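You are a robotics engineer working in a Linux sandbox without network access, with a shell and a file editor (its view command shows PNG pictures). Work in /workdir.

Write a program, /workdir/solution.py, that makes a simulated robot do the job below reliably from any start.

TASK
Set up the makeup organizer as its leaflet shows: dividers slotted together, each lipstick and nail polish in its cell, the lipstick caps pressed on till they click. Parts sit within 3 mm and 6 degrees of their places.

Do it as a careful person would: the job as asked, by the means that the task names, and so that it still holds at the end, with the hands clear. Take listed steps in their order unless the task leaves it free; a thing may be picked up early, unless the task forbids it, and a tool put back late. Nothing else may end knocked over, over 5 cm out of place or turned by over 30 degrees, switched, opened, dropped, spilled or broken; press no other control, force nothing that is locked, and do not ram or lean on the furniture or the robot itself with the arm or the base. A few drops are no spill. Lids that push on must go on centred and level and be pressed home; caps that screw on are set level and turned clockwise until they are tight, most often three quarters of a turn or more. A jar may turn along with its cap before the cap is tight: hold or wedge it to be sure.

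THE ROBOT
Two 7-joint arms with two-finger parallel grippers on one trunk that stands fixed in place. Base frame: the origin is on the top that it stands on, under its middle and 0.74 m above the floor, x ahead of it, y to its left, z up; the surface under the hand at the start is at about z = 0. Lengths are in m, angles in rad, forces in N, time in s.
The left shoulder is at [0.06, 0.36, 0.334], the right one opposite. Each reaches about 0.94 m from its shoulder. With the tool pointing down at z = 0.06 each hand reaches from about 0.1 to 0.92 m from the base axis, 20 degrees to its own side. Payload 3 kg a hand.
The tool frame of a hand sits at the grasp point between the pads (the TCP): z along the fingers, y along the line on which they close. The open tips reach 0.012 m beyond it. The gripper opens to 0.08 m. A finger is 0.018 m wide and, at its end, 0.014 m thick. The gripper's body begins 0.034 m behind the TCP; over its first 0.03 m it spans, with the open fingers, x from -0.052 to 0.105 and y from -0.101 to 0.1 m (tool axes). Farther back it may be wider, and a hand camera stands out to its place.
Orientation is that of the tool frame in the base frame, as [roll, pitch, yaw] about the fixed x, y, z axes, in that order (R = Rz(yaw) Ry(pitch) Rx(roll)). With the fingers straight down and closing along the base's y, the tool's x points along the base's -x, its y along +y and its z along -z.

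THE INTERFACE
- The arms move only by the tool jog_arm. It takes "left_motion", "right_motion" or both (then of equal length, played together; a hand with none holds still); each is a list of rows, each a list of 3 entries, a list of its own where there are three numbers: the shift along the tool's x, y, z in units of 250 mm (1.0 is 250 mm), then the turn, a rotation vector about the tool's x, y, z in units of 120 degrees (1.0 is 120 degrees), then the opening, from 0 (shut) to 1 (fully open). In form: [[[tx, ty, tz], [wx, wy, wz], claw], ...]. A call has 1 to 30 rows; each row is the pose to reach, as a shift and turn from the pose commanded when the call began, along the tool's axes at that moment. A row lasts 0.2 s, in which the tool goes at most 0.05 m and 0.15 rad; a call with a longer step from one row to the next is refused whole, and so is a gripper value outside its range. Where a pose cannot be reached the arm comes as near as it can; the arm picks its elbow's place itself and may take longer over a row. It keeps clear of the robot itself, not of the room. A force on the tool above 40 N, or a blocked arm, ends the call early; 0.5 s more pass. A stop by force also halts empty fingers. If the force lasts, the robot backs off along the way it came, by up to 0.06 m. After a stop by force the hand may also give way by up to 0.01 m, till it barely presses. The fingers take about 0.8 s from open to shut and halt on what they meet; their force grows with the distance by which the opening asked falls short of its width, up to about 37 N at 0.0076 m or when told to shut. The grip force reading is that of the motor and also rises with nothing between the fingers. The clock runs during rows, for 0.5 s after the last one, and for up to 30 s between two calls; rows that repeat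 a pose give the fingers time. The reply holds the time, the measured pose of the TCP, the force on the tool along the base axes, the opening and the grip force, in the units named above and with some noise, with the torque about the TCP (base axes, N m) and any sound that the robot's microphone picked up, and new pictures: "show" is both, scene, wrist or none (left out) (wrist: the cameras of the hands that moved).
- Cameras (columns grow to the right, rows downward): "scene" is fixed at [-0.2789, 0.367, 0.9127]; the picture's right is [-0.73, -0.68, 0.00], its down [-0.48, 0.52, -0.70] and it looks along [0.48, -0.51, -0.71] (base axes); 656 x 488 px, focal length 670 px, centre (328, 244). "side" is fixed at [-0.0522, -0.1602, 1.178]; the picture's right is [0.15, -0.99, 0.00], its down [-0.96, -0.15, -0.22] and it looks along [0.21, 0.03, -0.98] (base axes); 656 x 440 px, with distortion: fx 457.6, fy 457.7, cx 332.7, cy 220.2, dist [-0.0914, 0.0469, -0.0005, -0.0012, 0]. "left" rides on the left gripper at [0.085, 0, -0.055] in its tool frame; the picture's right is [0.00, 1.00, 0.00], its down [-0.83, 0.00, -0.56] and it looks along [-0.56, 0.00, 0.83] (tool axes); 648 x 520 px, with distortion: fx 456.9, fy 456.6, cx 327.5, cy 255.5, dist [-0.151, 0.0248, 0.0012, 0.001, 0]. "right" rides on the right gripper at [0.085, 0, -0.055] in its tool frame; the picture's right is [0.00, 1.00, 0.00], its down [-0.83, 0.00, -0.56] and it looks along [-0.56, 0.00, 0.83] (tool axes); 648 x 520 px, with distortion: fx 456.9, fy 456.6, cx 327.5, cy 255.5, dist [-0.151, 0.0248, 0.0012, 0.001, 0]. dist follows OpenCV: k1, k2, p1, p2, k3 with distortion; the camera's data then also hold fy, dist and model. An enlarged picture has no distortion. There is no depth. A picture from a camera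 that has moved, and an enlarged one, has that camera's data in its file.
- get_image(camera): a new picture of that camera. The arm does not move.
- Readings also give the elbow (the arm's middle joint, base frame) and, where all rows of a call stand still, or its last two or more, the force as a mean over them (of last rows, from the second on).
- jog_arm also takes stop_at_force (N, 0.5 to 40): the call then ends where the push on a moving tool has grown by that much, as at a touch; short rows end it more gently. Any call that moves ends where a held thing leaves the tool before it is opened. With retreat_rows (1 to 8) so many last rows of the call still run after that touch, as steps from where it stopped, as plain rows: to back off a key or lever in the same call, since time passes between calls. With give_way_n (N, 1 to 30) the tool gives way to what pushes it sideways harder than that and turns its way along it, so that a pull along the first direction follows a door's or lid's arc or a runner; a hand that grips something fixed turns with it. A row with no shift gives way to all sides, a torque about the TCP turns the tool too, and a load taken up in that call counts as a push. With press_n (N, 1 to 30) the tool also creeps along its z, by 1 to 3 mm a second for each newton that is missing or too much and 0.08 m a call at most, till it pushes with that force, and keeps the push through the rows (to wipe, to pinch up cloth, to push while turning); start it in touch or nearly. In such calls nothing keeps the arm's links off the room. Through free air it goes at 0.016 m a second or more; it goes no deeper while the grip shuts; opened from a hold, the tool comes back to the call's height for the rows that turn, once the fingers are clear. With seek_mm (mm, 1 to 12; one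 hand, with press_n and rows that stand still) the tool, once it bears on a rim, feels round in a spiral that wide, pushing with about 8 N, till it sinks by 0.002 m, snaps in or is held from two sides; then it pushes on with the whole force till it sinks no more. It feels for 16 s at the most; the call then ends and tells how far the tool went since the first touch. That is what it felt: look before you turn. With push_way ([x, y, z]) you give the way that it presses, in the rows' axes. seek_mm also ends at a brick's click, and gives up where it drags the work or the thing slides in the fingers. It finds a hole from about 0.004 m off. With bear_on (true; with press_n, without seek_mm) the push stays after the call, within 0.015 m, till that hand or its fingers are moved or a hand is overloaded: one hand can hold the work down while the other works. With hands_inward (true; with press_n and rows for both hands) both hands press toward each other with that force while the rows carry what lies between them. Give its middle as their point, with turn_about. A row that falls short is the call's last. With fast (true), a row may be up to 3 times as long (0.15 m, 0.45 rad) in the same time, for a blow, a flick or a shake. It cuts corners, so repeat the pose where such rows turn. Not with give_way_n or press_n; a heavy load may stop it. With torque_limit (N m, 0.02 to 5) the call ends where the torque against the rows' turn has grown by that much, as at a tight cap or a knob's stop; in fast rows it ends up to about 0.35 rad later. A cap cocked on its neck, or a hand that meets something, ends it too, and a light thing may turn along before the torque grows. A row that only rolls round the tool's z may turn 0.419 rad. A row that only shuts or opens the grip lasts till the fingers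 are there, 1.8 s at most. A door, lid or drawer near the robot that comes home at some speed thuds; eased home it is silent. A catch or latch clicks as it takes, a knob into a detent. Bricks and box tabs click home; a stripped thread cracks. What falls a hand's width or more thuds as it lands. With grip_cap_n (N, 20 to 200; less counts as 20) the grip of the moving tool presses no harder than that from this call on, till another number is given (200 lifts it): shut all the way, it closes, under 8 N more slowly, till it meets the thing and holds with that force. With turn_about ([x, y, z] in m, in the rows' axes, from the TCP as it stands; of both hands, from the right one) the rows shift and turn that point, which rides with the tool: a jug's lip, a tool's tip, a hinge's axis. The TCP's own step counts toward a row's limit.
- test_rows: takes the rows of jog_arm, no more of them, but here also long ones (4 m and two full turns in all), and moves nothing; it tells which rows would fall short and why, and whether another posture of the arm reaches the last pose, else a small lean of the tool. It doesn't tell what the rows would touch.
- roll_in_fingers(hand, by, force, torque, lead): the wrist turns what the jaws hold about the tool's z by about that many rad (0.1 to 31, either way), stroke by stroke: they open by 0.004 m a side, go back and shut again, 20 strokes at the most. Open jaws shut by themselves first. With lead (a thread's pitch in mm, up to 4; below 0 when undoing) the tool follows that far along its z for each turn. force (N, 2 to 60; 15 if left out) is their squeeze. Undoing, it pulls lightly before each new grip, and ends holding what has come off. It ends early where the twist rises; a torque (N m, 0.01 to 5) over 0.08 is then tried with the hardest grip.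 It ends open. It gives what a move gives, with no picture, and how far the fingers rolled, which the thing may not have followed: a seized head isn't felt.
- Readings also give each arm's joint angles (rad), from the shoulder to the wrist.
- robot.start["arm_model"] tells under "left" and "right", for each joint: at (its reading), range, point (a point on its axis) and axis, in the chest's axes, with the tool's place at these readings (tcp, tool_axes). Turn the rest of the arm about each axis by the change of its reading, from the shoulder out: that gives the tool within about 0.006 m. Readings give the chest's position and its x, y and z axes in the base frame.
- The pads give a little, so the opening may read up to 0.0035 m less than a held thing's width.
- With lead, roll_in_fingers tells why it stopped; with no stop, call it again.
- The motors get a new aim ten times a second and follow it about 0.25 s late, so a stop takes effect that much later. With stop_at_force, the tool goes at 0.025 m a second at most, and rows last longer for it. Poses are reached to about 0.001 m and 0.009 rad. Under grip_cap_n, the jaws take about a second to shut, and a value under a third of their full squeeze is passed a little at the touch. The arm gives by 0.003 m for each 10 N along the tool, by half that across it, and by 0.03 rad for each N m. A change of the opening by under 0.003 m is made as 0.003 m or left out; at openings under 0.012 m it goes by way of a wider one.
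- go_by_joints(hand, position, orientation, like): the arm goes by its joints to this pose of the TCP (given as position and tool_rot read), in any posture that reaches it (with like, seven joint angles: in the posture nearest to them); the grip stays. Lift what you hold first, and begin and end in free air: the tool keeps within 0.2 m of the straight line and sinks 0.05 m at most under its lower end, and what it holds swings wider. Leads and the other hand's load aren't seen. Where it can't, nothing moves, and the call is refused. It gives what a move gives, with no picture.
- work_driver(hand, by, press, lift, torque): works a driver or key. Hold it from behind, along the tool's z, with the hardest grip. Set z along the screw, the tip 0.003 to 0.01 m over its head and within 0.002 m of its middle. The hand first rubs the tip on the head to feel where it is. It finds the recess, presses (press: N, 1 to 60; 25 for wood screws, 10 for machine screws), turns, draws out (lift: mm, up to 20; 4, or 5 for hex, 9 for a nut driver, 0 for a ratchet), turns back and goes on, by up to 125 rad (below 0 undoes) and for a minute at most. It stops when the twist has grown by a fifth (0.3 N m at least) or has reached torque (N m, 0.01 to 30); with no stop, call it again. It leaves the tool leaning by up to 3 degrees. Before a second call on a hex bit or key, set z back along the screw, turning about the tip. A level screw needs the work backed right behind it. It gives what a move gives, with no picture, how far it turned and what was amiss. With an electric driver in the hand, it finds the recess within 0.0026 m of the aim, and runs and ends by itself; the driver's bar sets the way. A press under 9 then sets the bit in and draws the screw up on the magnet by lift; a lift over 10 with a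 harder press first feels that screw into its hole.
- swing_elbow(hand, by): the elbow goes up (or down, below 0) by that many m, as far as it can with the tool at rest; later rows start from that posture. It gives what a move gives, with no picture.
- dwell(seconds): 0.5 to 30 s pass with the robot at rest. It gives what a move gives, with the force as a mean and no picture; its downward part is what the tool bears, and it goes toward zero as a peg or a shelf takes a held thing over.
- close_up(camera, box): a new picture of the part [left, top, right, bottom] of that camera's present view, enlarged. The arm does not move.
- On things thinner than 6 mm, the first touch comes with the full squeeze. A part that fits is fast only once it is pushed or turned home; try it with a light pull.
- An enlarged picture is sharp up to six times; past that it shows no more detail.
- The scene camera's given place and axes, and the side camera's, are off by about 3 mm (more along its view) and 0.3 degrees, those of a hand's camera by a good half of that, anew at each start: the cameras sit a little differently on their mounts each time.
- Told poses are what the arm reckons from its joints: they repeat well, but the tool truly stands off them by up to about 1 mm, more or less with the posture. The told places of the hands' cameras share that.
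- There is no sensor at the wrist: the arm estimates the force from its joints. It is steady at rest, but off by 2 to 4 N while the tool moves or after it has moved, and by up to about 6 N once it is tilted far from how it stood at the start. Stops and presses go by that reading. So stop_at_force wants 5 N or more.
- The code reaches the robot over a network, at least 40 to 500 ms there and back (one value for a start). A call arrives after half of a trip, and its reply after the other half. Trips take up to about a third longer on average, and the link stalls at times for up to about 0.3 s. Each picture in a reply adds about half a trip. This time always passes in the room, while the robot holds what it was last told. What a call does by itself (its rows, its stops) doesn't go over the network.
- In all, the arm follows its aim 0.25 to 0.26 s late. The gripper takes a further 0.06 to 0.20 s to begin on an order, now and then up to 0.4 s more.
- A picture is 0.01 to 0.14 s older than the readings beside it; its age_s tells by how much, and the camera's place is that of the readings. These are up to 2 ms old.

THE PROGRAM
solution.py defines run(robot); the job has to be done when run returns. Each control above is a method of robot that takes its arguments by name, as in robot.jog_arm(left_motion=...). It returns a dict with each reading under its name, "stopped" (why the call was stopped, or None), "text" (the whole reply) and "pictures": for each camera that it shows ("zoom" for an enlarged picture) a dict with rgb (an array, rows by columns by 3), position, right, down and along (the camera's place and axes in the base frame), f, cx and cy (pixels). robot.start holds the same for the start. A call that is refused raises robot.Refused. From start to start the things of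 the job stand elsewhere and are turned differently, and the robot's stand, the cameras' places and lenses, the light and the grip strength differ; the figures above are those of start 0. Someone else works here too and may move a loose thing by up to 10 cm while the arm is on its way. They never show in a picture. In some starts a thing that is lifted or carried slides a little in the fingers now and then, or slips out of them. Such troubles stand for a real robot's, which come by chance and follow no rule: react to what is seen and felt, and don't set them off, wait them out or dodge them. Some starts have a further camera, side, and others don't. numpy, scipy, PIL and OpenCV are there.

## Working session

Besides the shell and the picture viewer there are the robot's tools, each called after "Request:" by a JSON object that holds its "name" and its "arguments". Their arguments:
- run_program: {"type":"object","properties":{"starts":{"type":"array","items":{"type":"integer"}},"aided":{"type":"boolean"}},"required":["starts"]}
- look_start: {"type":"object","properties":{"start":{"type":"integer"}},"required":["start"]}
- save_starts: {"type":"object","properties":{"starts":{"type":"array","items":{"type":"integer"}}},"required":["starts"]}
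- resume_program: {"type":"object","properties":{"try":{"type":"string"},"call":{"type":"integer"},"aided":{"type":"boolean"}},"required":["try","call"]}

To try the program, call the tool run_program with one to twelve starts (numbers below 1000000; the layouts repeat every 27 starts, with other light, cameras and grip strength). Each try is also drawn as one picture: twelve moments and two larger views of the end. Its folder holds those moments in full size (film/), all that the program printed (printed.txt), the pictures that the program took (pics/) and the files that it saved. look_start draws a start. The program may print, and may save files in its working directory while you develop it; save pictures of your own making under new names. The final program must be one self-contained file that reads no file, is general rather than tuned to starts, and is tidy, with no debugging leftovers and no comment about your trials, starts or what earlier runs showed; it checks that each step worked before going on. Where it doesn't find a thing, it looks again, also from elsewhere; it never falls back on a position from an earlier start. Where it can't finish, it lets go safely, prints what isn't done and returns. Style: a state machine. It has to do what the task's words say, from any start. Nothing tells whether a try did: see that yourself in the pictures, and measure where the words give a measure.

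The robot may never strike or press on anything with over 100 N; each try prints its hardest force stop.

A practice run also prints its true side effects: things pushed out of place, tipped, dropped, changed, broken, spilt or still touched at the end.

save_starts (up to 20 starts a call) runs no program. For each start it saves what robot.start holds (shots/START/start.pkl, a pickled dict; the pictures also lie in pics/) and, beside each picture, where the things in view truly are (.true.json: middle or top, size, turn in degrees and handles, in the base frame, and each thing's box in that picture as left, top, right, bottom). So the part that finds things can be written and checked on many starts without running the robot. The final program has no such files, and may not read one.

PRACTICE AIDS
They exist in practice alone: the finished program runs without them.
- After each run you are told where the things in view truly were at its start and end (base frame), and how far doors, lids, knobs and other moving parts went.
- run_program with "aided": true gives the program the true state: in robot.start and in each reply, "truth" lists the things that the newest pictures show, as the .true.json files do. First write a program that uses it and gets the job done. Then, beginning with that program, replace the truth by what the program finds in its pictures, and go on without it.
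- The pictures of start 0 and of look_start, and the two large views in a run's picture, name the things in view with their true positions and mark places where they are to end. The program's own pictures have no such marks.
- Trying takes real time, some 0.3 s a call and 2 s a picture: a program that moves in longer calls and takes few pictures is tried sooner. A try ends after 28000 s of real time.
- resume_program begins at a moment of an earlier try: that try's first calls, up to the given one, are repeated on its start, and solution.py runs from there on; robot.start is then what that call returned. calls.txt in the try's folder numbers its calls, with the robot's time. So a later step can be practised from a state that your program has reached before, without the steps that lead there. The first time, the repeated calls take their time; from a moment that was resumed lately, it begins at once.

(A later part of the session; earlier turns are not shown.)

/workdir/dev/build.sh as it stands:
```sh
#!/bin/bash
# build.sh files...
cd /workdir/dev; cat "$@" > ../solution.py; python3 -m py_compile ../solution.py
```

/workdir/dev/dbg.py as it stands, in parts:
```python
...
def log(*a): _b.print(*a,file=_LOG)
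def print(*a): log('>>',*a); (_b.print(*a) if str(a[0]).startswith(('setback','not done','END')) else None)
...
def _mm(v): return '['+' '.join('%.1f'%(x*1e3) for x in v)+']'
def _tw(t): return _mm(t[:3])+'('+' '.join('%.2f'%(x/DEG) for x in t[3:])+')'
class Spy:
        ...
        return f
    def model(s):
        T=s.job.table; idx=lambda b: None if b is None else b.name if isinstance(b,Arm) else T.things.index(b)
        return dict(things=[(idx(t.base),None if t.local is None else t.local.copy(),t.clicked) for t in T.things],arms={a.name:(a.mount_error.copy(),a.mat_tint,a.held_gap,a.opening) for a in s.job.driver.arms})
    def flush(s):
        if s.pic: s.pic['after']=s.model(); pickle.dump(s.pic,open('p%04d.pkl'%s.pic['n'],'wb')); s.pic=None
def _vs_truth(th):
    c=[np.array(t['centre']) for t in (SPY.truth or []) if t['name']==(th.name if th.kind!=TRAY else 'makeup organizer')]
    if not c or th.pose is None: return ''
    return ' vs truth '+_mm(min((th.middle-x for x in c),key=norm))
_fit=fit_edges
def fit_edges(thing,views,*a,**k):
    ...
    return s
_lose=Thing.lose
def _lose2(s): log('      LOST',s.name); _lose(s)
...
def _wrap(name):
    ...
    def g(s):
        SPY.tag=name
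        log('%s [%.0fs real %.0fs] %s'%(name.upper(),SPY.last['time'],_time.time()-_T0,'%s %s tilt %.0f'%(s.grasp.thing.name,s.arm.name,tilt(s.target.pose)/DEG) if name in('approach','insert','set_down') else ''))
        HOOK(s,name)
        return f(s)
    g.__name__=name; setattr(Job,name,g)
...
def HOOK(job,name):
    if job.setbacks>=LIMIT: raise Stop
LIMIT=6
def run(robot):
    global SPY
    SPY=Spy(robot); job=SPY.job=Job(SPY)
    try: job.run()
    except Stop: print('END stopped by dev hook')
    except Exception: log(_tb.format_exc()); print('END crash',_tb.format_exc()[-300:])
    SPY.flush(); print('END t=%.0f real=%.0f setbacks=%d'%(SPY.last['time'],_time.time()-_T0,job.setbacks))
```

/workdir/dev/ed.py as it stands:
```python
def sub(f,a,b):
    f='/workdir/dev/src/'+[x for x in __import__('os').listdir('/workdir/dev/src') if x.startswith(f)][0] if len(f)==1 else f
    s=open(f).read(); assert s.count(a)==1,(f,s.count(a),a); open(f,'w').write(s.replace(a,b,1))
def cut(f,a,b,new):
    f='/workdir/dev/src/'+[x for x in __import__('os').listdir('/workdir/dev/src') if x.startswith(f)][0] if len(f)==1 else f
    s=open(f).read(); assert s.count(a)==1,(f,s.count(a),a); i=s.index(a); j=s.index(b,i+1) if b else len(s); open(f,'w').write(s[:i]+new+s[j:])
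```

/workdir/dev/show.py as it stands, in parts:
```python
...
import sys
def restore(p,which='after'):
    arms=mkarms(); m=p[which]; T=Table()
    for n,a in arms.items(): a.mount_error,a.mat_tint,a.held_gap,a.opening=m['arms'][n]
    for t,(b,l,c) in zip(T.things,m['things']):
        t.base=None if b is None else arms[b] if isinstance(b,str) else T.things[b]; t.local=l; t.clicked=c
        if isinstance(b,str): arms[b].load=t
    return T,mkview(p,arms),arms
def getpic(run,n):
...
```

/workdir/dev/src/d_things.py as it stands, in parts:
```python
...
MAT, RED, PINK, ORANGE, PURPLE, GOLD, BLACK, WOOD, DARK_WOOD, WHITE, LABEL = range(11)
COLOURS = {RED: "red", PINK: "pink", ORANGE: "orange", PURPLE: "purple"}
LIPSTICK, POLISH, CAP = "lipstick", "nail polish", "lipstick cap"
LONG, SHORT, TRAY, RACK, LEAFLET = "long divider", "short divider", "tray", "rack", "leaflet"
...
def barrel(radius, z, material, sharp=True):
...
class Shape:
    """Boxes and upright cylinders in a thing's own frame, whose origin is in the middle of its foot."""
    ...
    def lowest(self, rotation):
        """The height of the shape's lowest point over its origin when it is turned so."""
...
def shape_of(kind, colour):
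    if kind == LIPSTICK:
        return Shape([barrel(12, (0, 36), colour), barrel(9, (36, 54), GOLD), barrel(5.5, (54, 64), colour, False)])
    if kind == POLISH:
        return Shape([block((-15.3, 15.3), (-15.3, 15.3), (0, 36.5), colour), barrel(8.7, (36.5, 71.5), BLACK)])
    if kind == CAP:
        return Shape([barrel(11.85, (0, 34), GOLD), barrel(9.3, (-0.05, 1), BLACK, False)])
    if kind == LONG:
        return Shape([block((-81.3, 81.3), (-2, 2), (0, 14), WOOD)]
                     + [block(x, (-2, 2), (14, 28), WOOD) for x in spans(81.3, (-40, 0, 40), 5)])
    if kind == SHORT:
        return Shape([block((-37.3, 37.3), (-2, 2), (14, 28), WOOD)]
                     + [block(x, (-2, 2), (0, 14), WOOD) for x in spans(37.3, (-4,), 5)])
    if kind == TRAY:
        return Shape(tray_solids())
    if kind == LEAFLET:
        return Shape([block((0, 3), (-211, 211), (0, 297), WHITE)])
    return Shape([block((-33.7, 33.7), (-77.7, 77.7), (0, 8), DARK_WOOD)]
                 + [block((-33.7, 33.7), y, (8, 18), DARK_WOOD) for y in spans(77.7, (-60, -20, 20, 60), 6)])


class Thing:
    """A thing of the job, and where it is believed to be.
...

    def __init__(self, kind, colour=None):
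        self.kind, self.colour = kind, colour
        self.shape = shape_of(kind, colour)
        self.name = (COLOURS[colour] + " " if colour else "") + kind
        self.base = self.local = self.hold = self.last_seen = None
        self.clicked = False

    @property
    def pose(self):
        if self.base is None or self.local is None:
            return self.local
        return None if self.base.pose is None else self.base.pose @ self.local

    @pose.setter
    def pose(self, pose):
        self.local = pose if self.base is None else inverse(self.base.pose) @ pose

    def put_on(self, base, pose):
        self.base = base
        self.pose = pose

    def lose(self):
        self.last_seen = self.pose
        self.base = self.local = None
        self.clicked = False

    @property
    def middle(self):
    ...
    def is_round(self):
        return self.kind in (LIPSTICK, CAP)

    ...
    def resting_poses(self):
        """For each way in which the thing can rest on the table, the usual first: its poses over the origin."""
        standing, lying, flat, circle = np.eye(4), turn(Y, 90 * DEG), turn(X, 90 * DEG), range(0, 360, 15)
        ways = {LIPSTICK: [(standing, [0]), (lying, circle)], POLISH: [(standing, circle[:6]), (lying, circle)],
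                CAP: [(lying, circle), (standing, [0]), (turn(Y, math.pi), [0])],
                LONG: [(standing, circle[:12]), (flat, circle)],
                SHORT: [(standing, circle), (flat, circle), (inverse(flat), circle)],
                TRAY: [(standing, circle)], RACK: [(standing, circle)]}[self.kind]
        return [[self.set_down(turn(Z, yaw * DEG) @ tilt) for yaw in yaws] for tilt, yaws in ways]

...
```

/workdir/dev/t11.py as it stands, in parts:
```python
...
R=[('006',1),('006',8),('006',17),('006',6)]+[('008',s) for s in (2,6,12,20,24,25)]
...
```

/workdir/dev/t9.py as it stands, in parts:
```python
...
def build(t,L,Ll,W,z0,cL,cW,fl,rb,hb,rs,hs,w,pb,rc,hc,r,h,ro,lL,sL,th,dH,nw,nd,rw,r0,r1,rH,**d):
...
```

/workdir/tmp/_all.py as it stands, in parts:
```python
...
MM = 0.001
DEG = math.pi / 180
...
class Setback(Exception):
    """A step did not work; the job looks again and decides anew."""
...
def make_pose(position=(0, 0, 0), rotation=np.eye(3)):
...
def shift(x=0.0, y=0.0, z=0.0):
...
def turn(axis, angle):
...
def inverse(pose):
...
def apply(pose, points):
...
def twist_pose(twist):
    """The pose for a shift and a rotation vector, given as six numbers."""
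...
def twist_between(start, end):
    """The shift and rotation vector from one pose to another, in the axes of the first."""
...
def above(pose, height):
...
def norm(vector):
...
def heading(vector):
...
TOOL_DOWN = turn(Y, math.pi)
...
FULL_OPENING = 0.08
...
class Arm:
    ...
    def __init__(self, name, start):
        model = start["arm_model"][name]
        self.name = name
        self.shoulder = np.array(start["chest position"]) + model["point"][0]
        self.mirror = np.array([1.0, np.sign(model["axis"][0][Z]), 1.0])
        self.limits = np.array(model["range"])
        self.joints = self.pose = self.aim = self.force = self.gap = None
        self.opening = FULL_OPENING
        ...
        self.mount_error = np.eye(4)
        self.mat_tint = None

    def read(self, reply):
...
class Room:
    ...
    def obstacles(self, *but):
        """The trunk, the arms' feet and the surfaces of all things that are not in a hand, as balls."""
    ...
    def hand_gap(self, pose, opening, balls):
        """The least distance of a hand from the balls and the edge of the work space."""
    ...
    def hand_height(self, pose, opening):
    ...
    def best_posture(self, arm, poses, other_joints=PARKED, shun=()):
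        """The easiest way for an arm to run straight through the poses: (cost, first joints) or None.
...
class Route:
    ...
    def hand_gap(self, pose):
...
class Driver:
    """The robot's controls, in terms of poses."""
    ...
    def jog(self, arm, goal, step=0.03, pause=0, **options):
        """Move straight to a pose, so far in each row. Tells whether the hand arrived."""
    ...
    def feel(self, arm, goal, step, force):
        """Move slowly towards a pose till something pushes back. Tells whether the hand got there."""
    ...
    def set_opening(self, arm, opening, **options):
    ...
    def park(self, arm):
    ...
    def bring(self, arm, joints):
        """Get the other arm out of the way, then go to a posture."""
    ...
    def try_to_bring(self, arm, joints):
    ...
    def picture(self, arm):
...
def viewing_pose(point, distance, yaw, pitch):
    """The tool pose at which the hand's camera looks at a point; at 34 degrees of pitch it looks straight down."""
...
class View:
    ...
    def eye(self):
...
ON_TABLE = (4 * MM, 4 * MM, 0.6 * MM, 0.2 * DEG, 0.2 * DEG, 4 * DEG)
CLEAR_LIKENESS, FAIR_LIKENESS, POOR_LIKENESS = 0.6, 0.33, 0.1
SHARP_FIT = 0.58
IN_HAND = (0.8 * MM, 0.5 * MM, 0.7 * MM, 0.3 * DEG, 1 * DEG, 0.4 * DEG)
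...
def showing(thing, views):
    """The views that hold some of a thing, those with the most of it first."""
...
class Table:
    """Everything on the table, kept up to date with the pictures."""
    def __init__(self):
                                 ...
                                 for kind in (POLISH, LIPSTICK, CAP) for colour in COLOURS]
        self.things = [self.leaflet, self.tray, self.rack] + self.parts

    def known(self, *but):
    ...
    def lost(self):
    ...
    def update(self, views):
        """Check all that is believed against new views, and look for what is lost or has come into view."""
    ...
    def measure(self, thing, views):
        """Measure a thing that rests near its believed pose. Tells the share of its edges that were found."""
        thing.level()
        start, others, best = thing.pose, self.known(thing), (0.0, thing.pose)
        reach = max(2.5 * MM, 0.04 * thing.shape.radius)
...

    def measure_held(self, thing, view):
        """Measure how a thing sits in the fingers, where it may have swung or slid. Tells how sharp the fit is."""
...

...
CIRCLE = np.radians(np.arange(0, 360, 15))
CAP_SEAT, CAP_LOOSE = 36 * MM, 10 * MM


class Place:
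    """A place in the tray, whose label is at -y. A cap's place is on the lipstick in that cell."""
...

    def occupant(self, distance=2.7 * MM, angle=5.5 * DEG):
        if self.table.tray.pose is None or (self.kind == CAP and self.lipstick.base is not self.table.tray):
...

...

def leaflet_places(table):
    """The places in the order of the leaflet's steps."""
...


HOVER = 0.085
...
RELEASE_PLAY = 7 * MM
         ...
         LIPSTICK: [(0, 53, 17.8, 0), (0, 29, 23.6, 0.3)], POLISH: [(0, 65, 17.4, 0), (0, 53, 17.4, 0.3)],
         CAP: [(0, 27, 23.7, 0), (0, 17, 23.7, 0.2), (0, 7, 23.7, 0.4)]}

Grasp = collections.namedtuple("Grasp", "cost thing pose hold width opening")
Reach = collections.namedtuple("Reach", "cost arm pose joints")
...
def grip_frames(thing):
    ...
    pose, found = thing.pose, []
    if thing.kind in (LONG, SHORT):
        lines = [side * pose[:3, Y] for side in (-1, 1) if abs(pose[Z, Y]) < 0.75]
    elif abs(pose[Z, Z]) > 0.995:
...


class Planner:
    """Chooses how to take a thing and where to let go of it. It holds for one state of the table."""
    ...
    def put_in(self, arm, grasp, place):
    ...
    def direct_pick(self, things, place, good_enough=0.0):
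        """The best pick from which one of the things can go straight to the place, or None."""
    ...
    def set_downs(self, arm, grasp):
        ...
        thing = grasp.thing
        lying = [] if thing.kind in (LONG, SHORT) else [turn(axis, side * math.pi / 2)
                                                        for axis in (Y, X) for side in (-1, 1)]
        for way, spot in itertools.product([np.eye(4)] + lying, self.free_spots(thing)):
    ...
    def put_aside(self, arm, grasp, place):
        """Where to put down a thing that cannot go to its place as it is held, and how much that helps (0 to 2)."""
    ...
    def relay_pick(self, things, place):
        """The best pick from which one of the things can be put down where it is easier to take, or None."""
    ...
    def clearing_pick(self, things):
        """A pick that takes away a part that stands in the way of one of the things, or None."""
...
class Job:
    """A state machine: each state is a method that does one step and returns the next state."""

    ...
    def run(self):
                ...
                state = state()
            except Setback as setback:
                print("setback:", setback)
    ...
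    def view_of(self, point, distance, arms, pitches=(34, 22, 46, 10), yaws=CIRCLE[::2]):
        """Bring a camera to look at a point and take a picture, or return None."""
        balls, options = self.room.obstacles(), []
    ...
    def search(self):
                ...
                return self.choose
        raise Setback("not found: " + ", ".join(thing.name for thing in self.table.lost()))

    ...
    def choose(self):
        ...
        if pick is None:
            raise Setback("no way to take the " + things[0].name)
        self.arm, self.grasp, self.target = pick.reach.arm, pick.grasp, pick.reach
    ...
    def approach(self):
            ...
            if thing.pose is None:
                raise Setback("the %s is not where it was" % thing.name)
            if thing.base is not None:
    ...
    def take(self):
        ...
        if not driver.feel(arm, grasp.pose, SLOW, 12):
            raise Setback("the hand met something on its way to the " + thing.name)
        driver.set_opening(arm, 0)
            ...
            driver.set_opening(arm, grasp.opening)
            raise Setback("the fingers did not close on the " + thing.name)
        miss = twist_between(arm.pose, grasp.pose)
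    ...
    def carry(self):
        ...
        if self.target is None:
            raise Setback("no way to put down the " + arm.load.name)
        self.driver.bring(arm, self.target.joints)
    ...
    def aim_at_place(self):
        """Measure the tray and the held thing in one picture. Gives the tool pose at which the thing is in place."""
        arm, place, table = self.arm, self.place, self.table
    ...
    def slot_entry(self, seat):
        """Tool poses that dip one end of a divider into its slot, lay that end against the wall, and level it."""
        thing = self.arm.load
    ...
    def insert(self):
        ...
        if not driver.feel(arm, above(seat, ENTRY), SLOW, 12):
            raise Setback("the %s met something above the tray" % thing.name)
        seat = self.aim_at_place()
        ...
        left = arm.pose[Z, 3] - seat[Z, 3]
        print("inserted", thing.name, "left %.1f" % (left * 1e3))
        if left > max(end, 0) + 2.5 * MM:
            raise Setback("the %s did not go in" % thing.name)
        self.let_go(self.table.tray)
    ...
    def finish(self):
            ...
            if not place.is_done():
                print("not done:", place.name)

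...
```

```bash
cd /workdir/dev && cat > /tmp/e.py <<'EOF'
from ed import *
# things
sub('d','LIPSTICK, POLISH, CAP = "lipstick", "nail polish", "lipstick cap"','LIPSTICK, CAPPED, POLISH, CAP = "lipstick", "capped lipstick", "nail polish", "lipstick cap"')
sub('d','''    if kind == POLISH:
        return Shape''','''    if kind == CAPPED:
        return Shape([barrel(12, (0, 36), colour), barrel(12, (36, 69.3), GOLD), barrel(11, (69.3, 70), GOLD, False)])
    if kind == POLISH:
        return Shape''')
sub('d','barrel(11.85, (0, 34), GOLD), barrel(9.3','barrel(12, (0, 33.3), GOLD), barrel(11, (33.3, 34), GOLD, False), barrel(9.3')
cut('d','''        self.kind, self.colour = kind, colour
        self.shape''','    @property\n    def pose','''        self.colour = colour
        self.become(kind)
        self.base = self.local = self.hold = self.last_seen = None

    def become(self, kind):
        self.kind, self.shape = kind, shape_of(kind, self.colour)
        self.name = (COLOURS[self.colour] + " " if self.colour else "") + kind

''')
sub('d','''        self.base = self.local = None
        self.clicked = False
''','''        self.base = self.local = None
''')
sub('d','self.kind in (LIPSTICK, CAP)','self.kind in (LIPSTICK, CAPPED, CAP)')
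sub('d','''    @property
    def stands(self):''','''    @property
    def is_divider(self):
        return self.kind in (LONG, SHORT)

    @property
    def stands(self):''')
sub('d','''ways = {LIPSTICK: [(standing, [0]), (lying, circle)], POLISH: [(standing, circle[:6]), (lying, circle)],
''','''ways = {LIPSTICK: [(standing, [0]), (lying, circle)], CAPPED: [(standing, [0]), (lying, circle)],
                POLISH: [(standing, circle[:6]), (lying, circle)],
''')
# table
sub('f','''        self.things = [self.leaflet, self.tray, self.rack] + self.parts
''','''
    @property
    def things(self):
        return [self.leaflet, self.tray, self.rack] + self.parts
''')
sub('f','SHARP_FIT = 0.58','SHARP_FIT, FAIR_FIT = 0.72, 0.42')
cut('f','        start, others, best = thing.pose, self.known(thing), (0.0, thing.pose)','    def measure_held','''        start, others, best = thing.pose, self.known(thing), (0.0, 0.0, thing.pose)
        reach = max(2.5 * MM, 0.04 * thing.shape.radius)
        for x, y in ((0, 0), (0, 1), (0, -1), (1, 0), (-1, 0)) if views else ():
            thing.pose = shift(*start[:2, :2] @ (x * reach, y * reach)) @ start
            support = fit_edges(thing, views, others, ON_TABLE, reach=reach)
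            best = max(best, (support - 0.04 * abs(x + y), support, thing.pose), key=lambda fit: fit[0])
            if best[0] > SHARP_FIT:
                break
        _, support, thing.pose = best
        return support

''')
# places
cut('g','    def occupant(self','def leaflet_places','''    def occupant(self):
        tray = self.table.tray
        if tray.pose is None or (self.kind == CAP and self.lipstick.base is not tray):
            return None
        return next((part for part in self.parts if part.base is tray and part in self.table.parts
                     and (np.array(self.miss(part)) < TOLERANCE[self.kind]).all()), None)

    def is_done(self):
        return self.lipstick.kind == CAPPED if self.kind == CAP else self.occupant() is not None


''')
sub('g','''CAP_SEAT, CAP_LOOSE = 36 * MM, 10 * MM
''','''CAP_SEAT, CAP_LOOSE = 36 * MM, 10 * MM
TOLERANCE = {LONG: (2.2 * MM, 3 * DEG), SHORT: (2.2 * MM, 4 * DEG), LIPSTICK: (2.2 * MM, 4 * DEG),
             POLISH: (2.2 * MM, 4.5 * DEG), CAP: (9 * MM, 10 * DEG)}
''')
sub('g','''         CAP: [(0, 27,''','''         CAPPED: [(0, 63, 24, 0), (0, 29, 24, 0.3)],
         CAP: [(0, 27,''')
sub('g','if thing.kind in (LONG, SHORT):\n        lines','if thing.is_divider:\n        lines')
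sub('g','lying = [] if thing.kind in (LONG, SHORT) else [turn(axis, side * math.pi / 2)\n                                                        for axis in (Y, X) for side in (-1, 1)]','lying = [] if thing.is_divider else [turn(axis, side * math.pi / 2) for axis in (Y, X) for side in (-1, 1)]')
sub('b','''        self.mat_tint = None
''','''        self.calibrated = False
        self.mat_tint = None
''')
EOF
PYTHONPATH=. python3 /tmp/e.py; cat > src/h_job.py <<'EOF'


# ---------------------------------------------------------------- the job

OVERVIEW = [(0.4, 0.22), (0.15, -0.04), (0.45, -0.1), (0.3, -0.3), (0.2, -0.56), (0.55, -0.55)]
CALIBRATION_VIEWS = [(0.17, 0, 0), (0.33, 34, 90), (0.2, 60, 180), (0.2, -12, 270), (0.3, 62, 0), (0.17, 34, 180),
                     (0.3, -8, 90)]
FAST, SLOW, CREEP = 15 * MM, 3 * MM, 1 * MM
ENTRY = 34 * MM
MOST_SETBACKS, MOST_REPEATS = 60, 10


class Job:
    """A state machine: each state is a method that does one step and returns the next state."""

    def __init__(self, robot):
        self.table = Table()
        self.driver = Driver(robot, self.table)
        self.room = self.driver.room
        self.places = leaflet_places(self.table)
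        self.place = self.arm = self.grasp = self.target = None
        self.setbacks = collections.Counter()
        self.misses = 0
        self.inspected = False

    def run(self):
        state = self.survey
        while state:
            try:
                state = state()
            except Setback as setback:
                print("setback:", setback)
                self.setbacks[str(setback)] += 1
                hopeless = self.setbacks.total() > MOST_SETBACKS or self.setbacks[str(setback)] > MOST_REPEATS
                state = self.finish if hopeless else self.recover

    # ---- looking

    def planner(self):
        return Planner(self.room, self.driver.shunned)

    def look(self, arm):
        view = self.driver.picture(arm)
        self.table.update([view])
        return view

    def view_of(self, point, distance, arms, pitches=(34, 22, 46, 10), yaws=CIRCLE[::2]):
        """Bring a camera to look at a point and take a picture, or return None."""
        balls, options = self.room.obstacles(), []
        for rank, pitch in enumerate(pitches):
            for arm, yaw in itertools.product(arms, yaws):
                pose = viewing_pose(point, distance, yaw, pitch * DEG)
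                if min(self.room.hand_gap(pose, FULL_OPENING, balls), self.room.hand_height(pose, 0) - 0.04) > 0.02:
                    found = self.room.best_posture(arm, [pose], shun=self.driver.shunned)
                    if found:
                        options.append((found[0] + 0.3 * rank + 0.1 * abs(found[1] - arm.joints).max(), arm, found[1]))
            if any(option[0] < 0.3 * rank + 0.6 for option in options):
                break
        for _, arm, joints in sorted(options, key=lambda option: option[0])[:3]:
            if self.driver.try_to_bring(arm, joints):
                return self.driver.picture(arm)
        return None

    def survey(self):
        left, right = self.driver.arms
        for arm in self.driver.arms:
            self.driver.jog(arm, above(arm.aim, max(0, 0.35 - arm.pose[Z, 3])))
        views = [self.view_of((x, y, 0), 0.46, [left if y > -0.2 else right]) for x, y in OVERVIEW]
        self.table.update([view for view in views if view])
        return self.choose

    def calibrate(self):
        tray = self.table.tray
        arm = next(arm for arm in self.driver.arms[::-1] if not arm.calibrated)
        views = [self.view_of(tray.middle, distance, [arm], (pitch, (pitch + 34) / 2),
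                              heading(tray.pose[:3, X]) + np.radians([yaw, yaw - 35, yaw + 35]))
                 for distance, pitch, yaw in CALIBRATION_VIEWS]
        views = [view for view in views if view]
        arm.calibrated = calibrate(arm, views, self.table) < 1.8 * MM
        if not arm.calibrated:
            arm.mount_error = np.eye(4)
            self.table.update(views[-1:])
            raise Setback("the views of the tray disagree")
        return self.choose

    def search(self):
        spots = [thing.last_seen[:2, 3] for thing in self.table.lost() if thing.last_seen is not None] + OVERVIEW
        for x, y in spots:
            view = self.view_of((x, y, 0), 0.42, self.driver.arms)
            if view:
                self.table.update([view])
            if not self.table.lost():
                return self.choose
        raise Setback("not found: " + ", ".join(thing.name for thing in self.table.lost()))

    def confirm(self, thing, view):
        """Measure a resting thing, after what it rests on. It counts as lost if it is not where it should be."""
        if thing.base is not None:
            self.confirm(thing.base, view)
        if thing.pose is not None and self.table.measure(thing, [view]) < FAIR_FIT:
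            thing.lose()
        if thing.pose is None:
            raise Setback("the %s is not where it was" % thing.name)

    # ---- one part

    def choose(self):
        if self.table.lost():
            return self.search
        if not all(arm.calibrated for arm in self.driver.arms):
            return self.calibrate
        self.place = place = next((place for place in self.places if not place.is_done()), None)
        if place is None:
            return self.finish if self.inspected else self.inspect
        self.inspected = False
        if place.occupant():
            return self.press
        placed = [other.occupant() for other in self.places]
        things = [part for part in place.parts if part in self.table.parts and part not in placed]
        planner = self.planner()
        pick = planner.direct_pick(things, place) or planner.relay_pick(things, place)
        if pick is None:
            pick, self.place = planner.clearing_pick(things), None
        if pick is None:
            raise Setback("no way to take the " + things[0].name)
        self.arm, self.grasp, self.target = pick.reach.arm, pick.grasp, pick.reach
        return self.approach

    def approach(self):
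        """Come down to the part in two stages, and aim anew at each."""
        driver, table, arm, grasp, thing = self.driver, self.table, self.arm, self.grasp, self.grasp.thing
        grip = inverse(thing.pose) @ grasp.pose
        driver.set_opening(arm, grasp.opening)
        driver.bring(arm, self.target.joints)
        pose, low = grasp.pose, thing.balls()[:, Z].max() + 12 * MM - self.room.hand_height(grasp.pose, 0)
        for height in (min(max(low, 35 * MM), HOVER), None):
            view = self.look(arm)
            self.confirm(thing, view)
            for other in table.known(table.leaflet, thing):
                if height and other.base is None and norm(other.middle - thing.middle) < 0.1:
                    table.measure(other, showing(other, [view]))
            change, pose = twist_between(pose, thing.pose @ grip), thing.pose @ grip
            if (norm(change[:3]) > 15 * MM or norm(change[3:]) > 12 * DEG
                    or self.room.hand_gap(pose, grasp.opening, self.room.obstacles()) < 1.2 * MM):
                return self.recover
            driver.jog(arm, above(pose, arm.aim[Z, 3] - pose[Z, 3]), FAST)
            if height and not driver.feel(arm, above(pose, height), SLOW, 12):
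                raise Setback("the hand met something above the " + thing.name)
        self.grasp = grasp._replace(pose=pose)
        return self.take

    def take(self):
        driver, arm, grasp, thing = self.driver, self.arm, self.grasp, self.grasp.thing
        if not driver.feel(arm, grasp.pose, SLOW, 12):
            driver.shunned.append((arm.name, self.target.joints))
            raise Setback("the hand met something on its way to the " + thing.name)
        driver.set_opening(arm, 0)
        if not max(grasp.width - 4.5 * MM, 0.6 * MM) < arm.gap < grasp.width + 2 * MM:
            driver.set_opening(arm, grasp.opening)
            raise Setback("the fingers did not close on the " + thing.name)
        miss = twist_between(arm.pose, grasp.pose)
        thing.base = arm
        thing.local = thing.hold = twist_pose(miss * (1, 0, 1, 0, 1, 0)) @ grasp.hold
        arm.load, arm.held_gap, self.misses = thing, arm.gap, 0
        self.rise(arm)
        return self.carry

    def rise(self, arm):
        start = arm.aim
        self.driver.jog(arm, above(start, 30 * MM), SLOW)
        self.driver.jog(arm, above(start, HOVER), FAST)

    def carry(self):
        arm, place, thing = self.arm, self.place, self.arm.load
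        self.table.measure_held(thing, self.look(arm))
        planner, self.grasp = self.planner(), self.grasp._replace(hold=thing.hold)
        self.target = place and self.misses < 3 and planner.put_in(arm, self.grasp, place)
        state = self.insert if self.target else self.set_down
        self.target = self.target or planner.put_aside(arm, self.grasp, place)[1]
        if self.target is None:
            raise Setback("no way to put down the " + thing.name)
        self.driver.bring(arm, self.target.joints)
        return state

    def aim_at_place(self):
        """Measure the tray and the held thing in one picture. Gives the tool pose at which the thing is in place."""
        place, thing = self.place, self.arm.load
        view = self.look(self.arm)
        self.table.measure_held(thing, view)
        self.confirm(place.lipstick or self.table.tray, view)
        goal = min(place.poses(), key=lambda pose: norm(twist_between(pose, thing.pose)[3:]))
        if thing.is_round:
            goal = goal @ turn(Z, twist_between(goal, thing.pose)[5])
        return goal @ inverse(thing.local)

    def slot_entry(self, seat):
        """Tool poses that dip one end of a divider into its slot, lay that end against the wall, and level it."""
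        thing = self.arm.load
        end = np.sign(thing.local[X, X]) * thing.shape.bounds[1, X]
        corner = seat @ thing.local @ shift(x=end)
        return [corner @ shift(x=np.sign(end) * outward * MM, z=height * MM) @ turn(Y, rise * MM / (2 * end))
                @ shift(x=-end) @ inverse(thing.local)
                for outward, height, rise in ((-1.5, 30, 8), (-1.5, 18, 8), (1.5, 18, 8), (1.5, 18, 0))]

    def insert(self):
        driver, arm, place, thing = self.driver, self.arm, self.place, self.arm.load
        self.misses += 1
        seat = self.aim_at_place()
        driver.jog(arm, above(seat, arm.aim[Z, 3] - seat[Z, 3]), FAST)
        if not driver.feel(arm, above(seat, ENTRY), SLOW, 12):
            raise Setback("the %s met something above the tray" % thing.name)
        seat = self.aim_at_place()
        end = CAP_LOOSE if place.kind == CAP else -2.5 * MM
        way = self.slot_entry(seat) if thing.is_divider else [above(seat, ENTRY - 3 * MM)]
        way.append(above(way[-1], end + seat[Z, 3] - way[-1][Z, 3]))
        all(driver.feel(arm, pose, CREEP, 8) for pose in way)
        left = arm.pose[Z, 3] - seat[Z, 3]
        print("inserted", thing.name, "left %.1f" % (left * 1e3))
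        if left > max(end, 0) + 2.5 * MM:
            raise Setback("the %s did not go in" % thing.name)
        self.let_go(self.table.tray)
        if place.kind == CAP:
            thing.pose = above(thing.pose, -CAP_LOOSE)
        return self.check

    def set_down(self):
        arm, thing = self.arm, self.arm.load
        self.table.measure_held(thing, self.look(arm))
        pose = self.target.pose
        drop = (pose @ thing.local)[Z, 3] + thing.shape.lowest((pose @ thing.local)[:3, :3])
        pose = above(pose, -drop)
        self.driver.feel(arm, above(pose, 6 * MM), SLOW, 12)
        self.driver.feel(arm, above(pose, -1.5 * MM), CREEP, 6)
        self.let_go(None)
        return self.check

    def let_go(self, base):
        arm, thing = self.arm, self.arm.load
        arm.load = None
        thing.put_on(base, thing.pose)
        self.driver.set_opening(arm, self.grasp.width + RELEASE_PLAY)
        self.rise(arm)

    def check(self):
        self.confirm(self.grasp.thing, self.look(self.arm))
        return self.choose

    def press(self):
        """Press a cap that sits loosely on its lipstick home with the shut fingers."""
        driver, place, planner = self.driver, self.place, self.planner()
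        cap = place.occupant()
        top = shift(*apply(place.poses()[0], (0, 0, cap.shape.bounds[1, Z] + 12 * MM)))
        balls = self.room.obstacles(cap)
        poses = [top @ turn(Z, heading(self.table.tray.pose[:3, X]) + yaw) @ TOOL_DOWN for yaw in CIRCLE[::2]]
        reaches = [planner.reach(arm, pose) for arm in driver.arms for pose in poses
                   if self.room.hand_gap(pose, 0, balls) > 3 * MM]
        reach = min((reach for reach in reaches if reach), key=lambda reach: reach.cost + (reach.arm is not self.arm))
        self.arm = arm = reach.arm
        driver.set_opening(arm, 0)
        driver.bring(arm, reach.joints)
        self.confirm(cap, self.look(arm))
        pose = make_pose(np.r_[cap.middle[:2], reach.pose[Z, 3]], reach.pose[:3, :3])
        driver.jog(arm, above(pose, HOVER), FAST)
        driver.feel(arm, above(pose, 12 * MM), SLOW, 12)
        driver.feel(arm, above(pose, -14 * MM), CREEP, 32)
        clicked = "snap" in driver.reply["text"]
        print("pressed", (arm.pose[Z, 3] - pose[Z, 3]) * 1e3, clicked)
        self.rise(arm)
        if not clicked:
            raise Setback("the %s did not click" % place.name)
        self.table.parts.remove(cap)
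        place.lipstick.become(CAPPED)
        self.confirm(place.lipstick, self.look(arm))
        return self.choose

    def inspect(self):
        table = self.table
        view = self.view_of(table.tray.middle, 0.24, self.driver.arms)
        table.update([view])
        for part in table.parts:
            self.confirm(part, view)
        self.inspected = True
        return self.choose

    def recover(self):
        for arm in self.driver.arms:
            if self.room.hand_height(arm.pose, arm.opening) < 0.09:
                self.rise(arm)
        return self.carry if self.arm and self.arm.load else self.choose

    def finish(self):
        for arm in self.driver.arms:
            self.driver.park(arm)
        for place in self.places:
            if not place.is_done():
                print("not done:", place.name)


def run(robot):
    Job(robot).run()
EOF
cat > /tmp/e.py <<'EOF'
from ed import *
D='/workdir/dev/dbg.py'
cut(D,'    def model(s):','    def flush','''    def model(s):
        J=s.job; A=J.all; idx=lambda b: None if b is None else b.name if isinstance(b,Arm) else A.index(b); cp=lambda m: None if m is None else m.copy()
        return dict(things=[(idx(t.base),cp(t.local),dict(kind=t.kind,hold=cp(t.hold),last_seen=cp(t.last_seen),gone=t not in J.table.things)) for t in A],
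            arms={a.name:(a.mount_error.copy(),a.mat_tint,a.held_gap,a.opening) for a in J.driver.arms},
            job=dict(place=J.place and J.places.index(J.place),arm=J.arm and J.arm.name,grasp=J.grasp and tuple(J.grasp._replace(thing=idx(J.grasp.thing))),
                     target=J.target and (J.target.cost,J.target.arm.name,J.target.pose,J.target.joints),aims={a.name:a.aim for a in J.driver.arms},cal={a.name:a.calibrated for a in J.driver.arms}))
''')
sub(D,"        HOOK(s,name)\n","        SPY.flush(); pickle.dump(dict(state=name,model=SPY.model(),start={k:v for k,v in SPY.start.items() if k in('arm_model','chest position')}),open('s%04d.pkl'%SPY.n,'wb'))\n        HOOK(s,name)\n")
sub(D,"log('%s [%.0fs real %.0fs] %s'%(name.upper(),SPY.last['time'],_time.time()-_T0,","log('%s #%d [%.0fs] %s'%(name.upper(),SPY.n,SPY.last['time'],")
sub(D,"if job.setbacks>=LIMIT","if job.setbacks.total()>=LIMIT")
sub(D,"SPY=Spy(robot); job=SPY.job=Job(SPY)\n","SPY=Spy(robot)\n    if RESUME: SPY.start={**SPY.start,**RESUME['start']}; SPY.n=RESUME['n']\n    job=SPY.job=Job(SPY); job.all=job.table.things\n    if RESUME: _resume(job,RESUME)\n")
sub(D,"job.setbacks))","job.setbacks.total()))\n    log('FINAL',[(pl.name,[round(x,1) for x in np.array(pl.miss(pl.occupant()))/(MM,DEG)]) for pl in job.places if pl.occupant()])")
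sub(D,"LIMIT=6\n","""LIMIT=6; RESUME=None
def _load(T,A,arms,m):
    for n,a in arms.items(): a.mount_error,a.mat_tint,a.held_gap,a.opening=m['arms'][n]
    for t,(b,l,c) in zip(A,m['things']):
        t.base=None if b is None else arms[b] if isinstance(b,str) else A[b]; t.local=l
        if isinstance(b,str): arms[b].load=t
        if isinstance(c,dict):
            t.become(c['kind']); t.hold=c['hold']; t.last_seen=c['last_seen']
            if c['gone']: T.parts.remove(t)
def _resume(J,R):
    m=R['model']; arms={a.name:a for a in J.driver.arms}; _load(J.table,J.all,arms,m); j=m['job']
    J.place=None if j['place'] is None else J.places[j['place']]; J.arm=arms.get(j['arm'])
    if j['grasp']: J.grasp=Grasp(*j['grasp']); J.grasp=J.grasp._replace(thing=J.all[J.grasp.thing])
    if j['target']: t=j['target']; J.target=Reach(t[0],arms[t[1]],t[2],t[3])
    for n,a in arms.items(): a.aim=j['aims'][n]; a.calibrated=j['cal'][n]
    J.survey=getattr(J,R['state'])
_mh=Table.measure_held
def _mh2(s,th,v):
    global QUIET
    h=th.hold; QUIET=True; r=_mh(s,th,v); QUIET=False; t=twist_between(np.eye(4),th.local@inverse(h))
    log('      held %s s=%.2f %s%s%s'%(th.name,r,_tw(t),_vs_truth(th),' SLIP'*(th.hold is not h))); return r
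Table.measure_held=_mh2
_me=Table.measure
def _me2(s,th,vs):
    p=th.pose; m=th.middle; r=_me(s,th,vs)
    if vs and SPY.tag not in('survey','calibrate') and _sys._getframe(1).f_code.co_name!='settle':
        log('      fit %s s=%.2f d%s(%.1f)%s'%(th.name,r,_mm(th.middle-m),Rotation.from_matrix(th.pose[:3,:3]@p[:3,:3].T).as_rotvec()[2]/DEG,_vs_truth(th)))
    return r
Table.measure=_me2
_cal=calibrate
def calibrate(arm,views,table):
    r=_cal(arm,views,table); log('      cal',arm.name,len(views),'%.2f'%(r*1e3),_tw(twist_between(np.eye(4),arm.mount_error))); return r
_gbj=Driver.go_by_joints
def _gbj2(s,arm,j):
    r=_gbj(s,arm,j)
    if not r: log('      go_by_joints missed',arm.name,j,arm.joints-j,s.reply['stopped'])
    return r
Driver.go_by_joints=_gbj2
""")
cut(D,'_fit=fit_edges','_lose=Thing.lose','')
sub(D,"""    c=[np.array(t['centre']) for t in (SPY.truth or []) if t['name']==(th.name if th.kind!=TRAY else 'makeup organizer')]
    if not c or th.pose is None: return ''
    return ' vs truth '+_mm(min((th.middle-x for x in c),key=norm))""","""    c=[t for t in (SPY.truth or []) if t['name']==(th.name.replace('capped ','') if th.kind!=TRAY else 'makeup organizer')]
    if not c or th.pose is None: return ''
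    mid=th.middle if th.kind!=CAPPED else apply(th.pose,(0,0,0.0325)); t=min(c,key=lambda t:norm(mid-t['centre']))
    return ' vs truth %s tilt %.0f/%s'%(_mm(mid-t['centre']),math.acos(min(1,th.pose[2,2]))/DEG,t.get('tilt'))""")
cut('/workdir/dev/show.py',"    for n,a in arms.items(): a.mount","    return T,","    _load(T,T.things,arms,m)\n")
sub('/workdir/dev/show.py',"def restore","_d=open('/workdir/dev/dbg.py').read(); exec(_d[_d.index('def _load'):_d.index('def _resume')])\ndef restore")
EOF
PYTHONPATH=. python3 /tmp/e.py; cat > resume.py <<'EOF'
# resume.py RUN N [state] [extra.py]: build a dev solution that goes on from call N of that run
import sys,glob,pickle,base64,os
run,n=sys.argv[1],int(sys.argv[2]); R=pickle.load(open(glob.glob('/workdir/runs/%s*/s%04d.pkl'%(run,n))[0],'rb')); R['n']=n
if len(sys.argv)>3 and sys.argv[3]!='-': R['state']=sys.argv[3]
open('/workdir/tmp/res.py','w').write('\nimport base64\nRESUME=pickle.loads(base64.b64decode(%r))\n'%base64.b64encode(pickle.dumps(R)))
os.system('./build.sh src/*.py dbg.py ../tmp/res.py '+' '.join(sys.argv[4:])); print(R['state'])
EOF
cat > sm <<'EOF'
#!/bin/bash
# sm RUN : one-line story of each run that matches
for d in /workdir/runs/$1*; do echo "== $(basename $d): $(grep "^APPROACH\|^SET_DOWN\|^SEARCH\|^HAND\|>>\|LOST\|FOUND\|SLIP\|missed\|REFUSED" $d/log.txt | sed 's/^APPROACH #\([0-9]*\) [^ ]* /\n#\1 /; s/>> inserted .* left /in /; s/>> setback: the /!!/; s/>> //; s/^ *//; s/ tilt / /; s/ vs truth//; s/lipstick/lip/g; s/nail polish/pol/g; s/ divider//g; s/pressed \(-*[0-9]*\.[0-9]\)[0-9]*/pr \1/; s/ right / R/; s/ left / L/' | tr '\n' '|' | sed 's/||/; /g' | cut -c1-${2:-2500})"; done
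EOF
chmod +x sm; ./build.sh src/*.py dbg.py && python3 t11.py 2>&1 | tail -5 | cut -c1-250
```

```text
6 12.6s lt 0.87, ty 0.96, rk 0.88, lr 0.72, sr 0.19, sr 0.20, sr 0.58, nh 0.77, nh 0.64 e6, nh 0.59, nh 0.70, lk 0.52, lk 0.59, lk 0.69, lk 0.50, lp 0.79 e53, lp 0.74, lp 0.81 e5, lp 0.82
12 9.4s lt 0.84, ty 0.92, rk 0.83, lr 0.68, sr 0.19, sr 0.21, sr 0.29, nh 0.65, nh 0.68, nh 0.78, nh 0.72, lk 0.54, lk 0.63, lk 0.60, lk 0.54, lp 0.81, lp 0.77, lp 0.76 e127, lp 0.85
20 9.4s lt 0.83, ty 0.93, rk 0.71, lr 0.47, sr 0.55, sr 0.55, sr 0.53, nh 0.64, nh 0.69, nh 0.65, nh 0.69, lk 0.52, lk 0.58, lk 0.68, lk 0.54, lp 0.81, lp 0.76, lp 0.84 e125, lp 0.82
24 9.8s lt 0.83, ty 0.94, rk 0.72, lr 0.67, sr 0.56, sr 0.53, sr 0.55, nh 0.66, nh 0.72, nh 0.64, nh 0.77, lk 0.50, lk 0.53, lk 0.75, lk 0.53, lp 0.83, lp 0.78, lp 0.84 e163, lp 0.87
25 7.8s lt 0.80, ty 0.90, rk 0.86, lr 0.80, sr 0.62, sr 0.09, sr 0.23, nh 0.65, nh 0.79, nh 0.60, nh 0.74, lk 0.56, lk 0.58, lk 0.74, lk 0.70, lp 0.79 e221, lp 0.89, lp 0.85, lp 0.81
```

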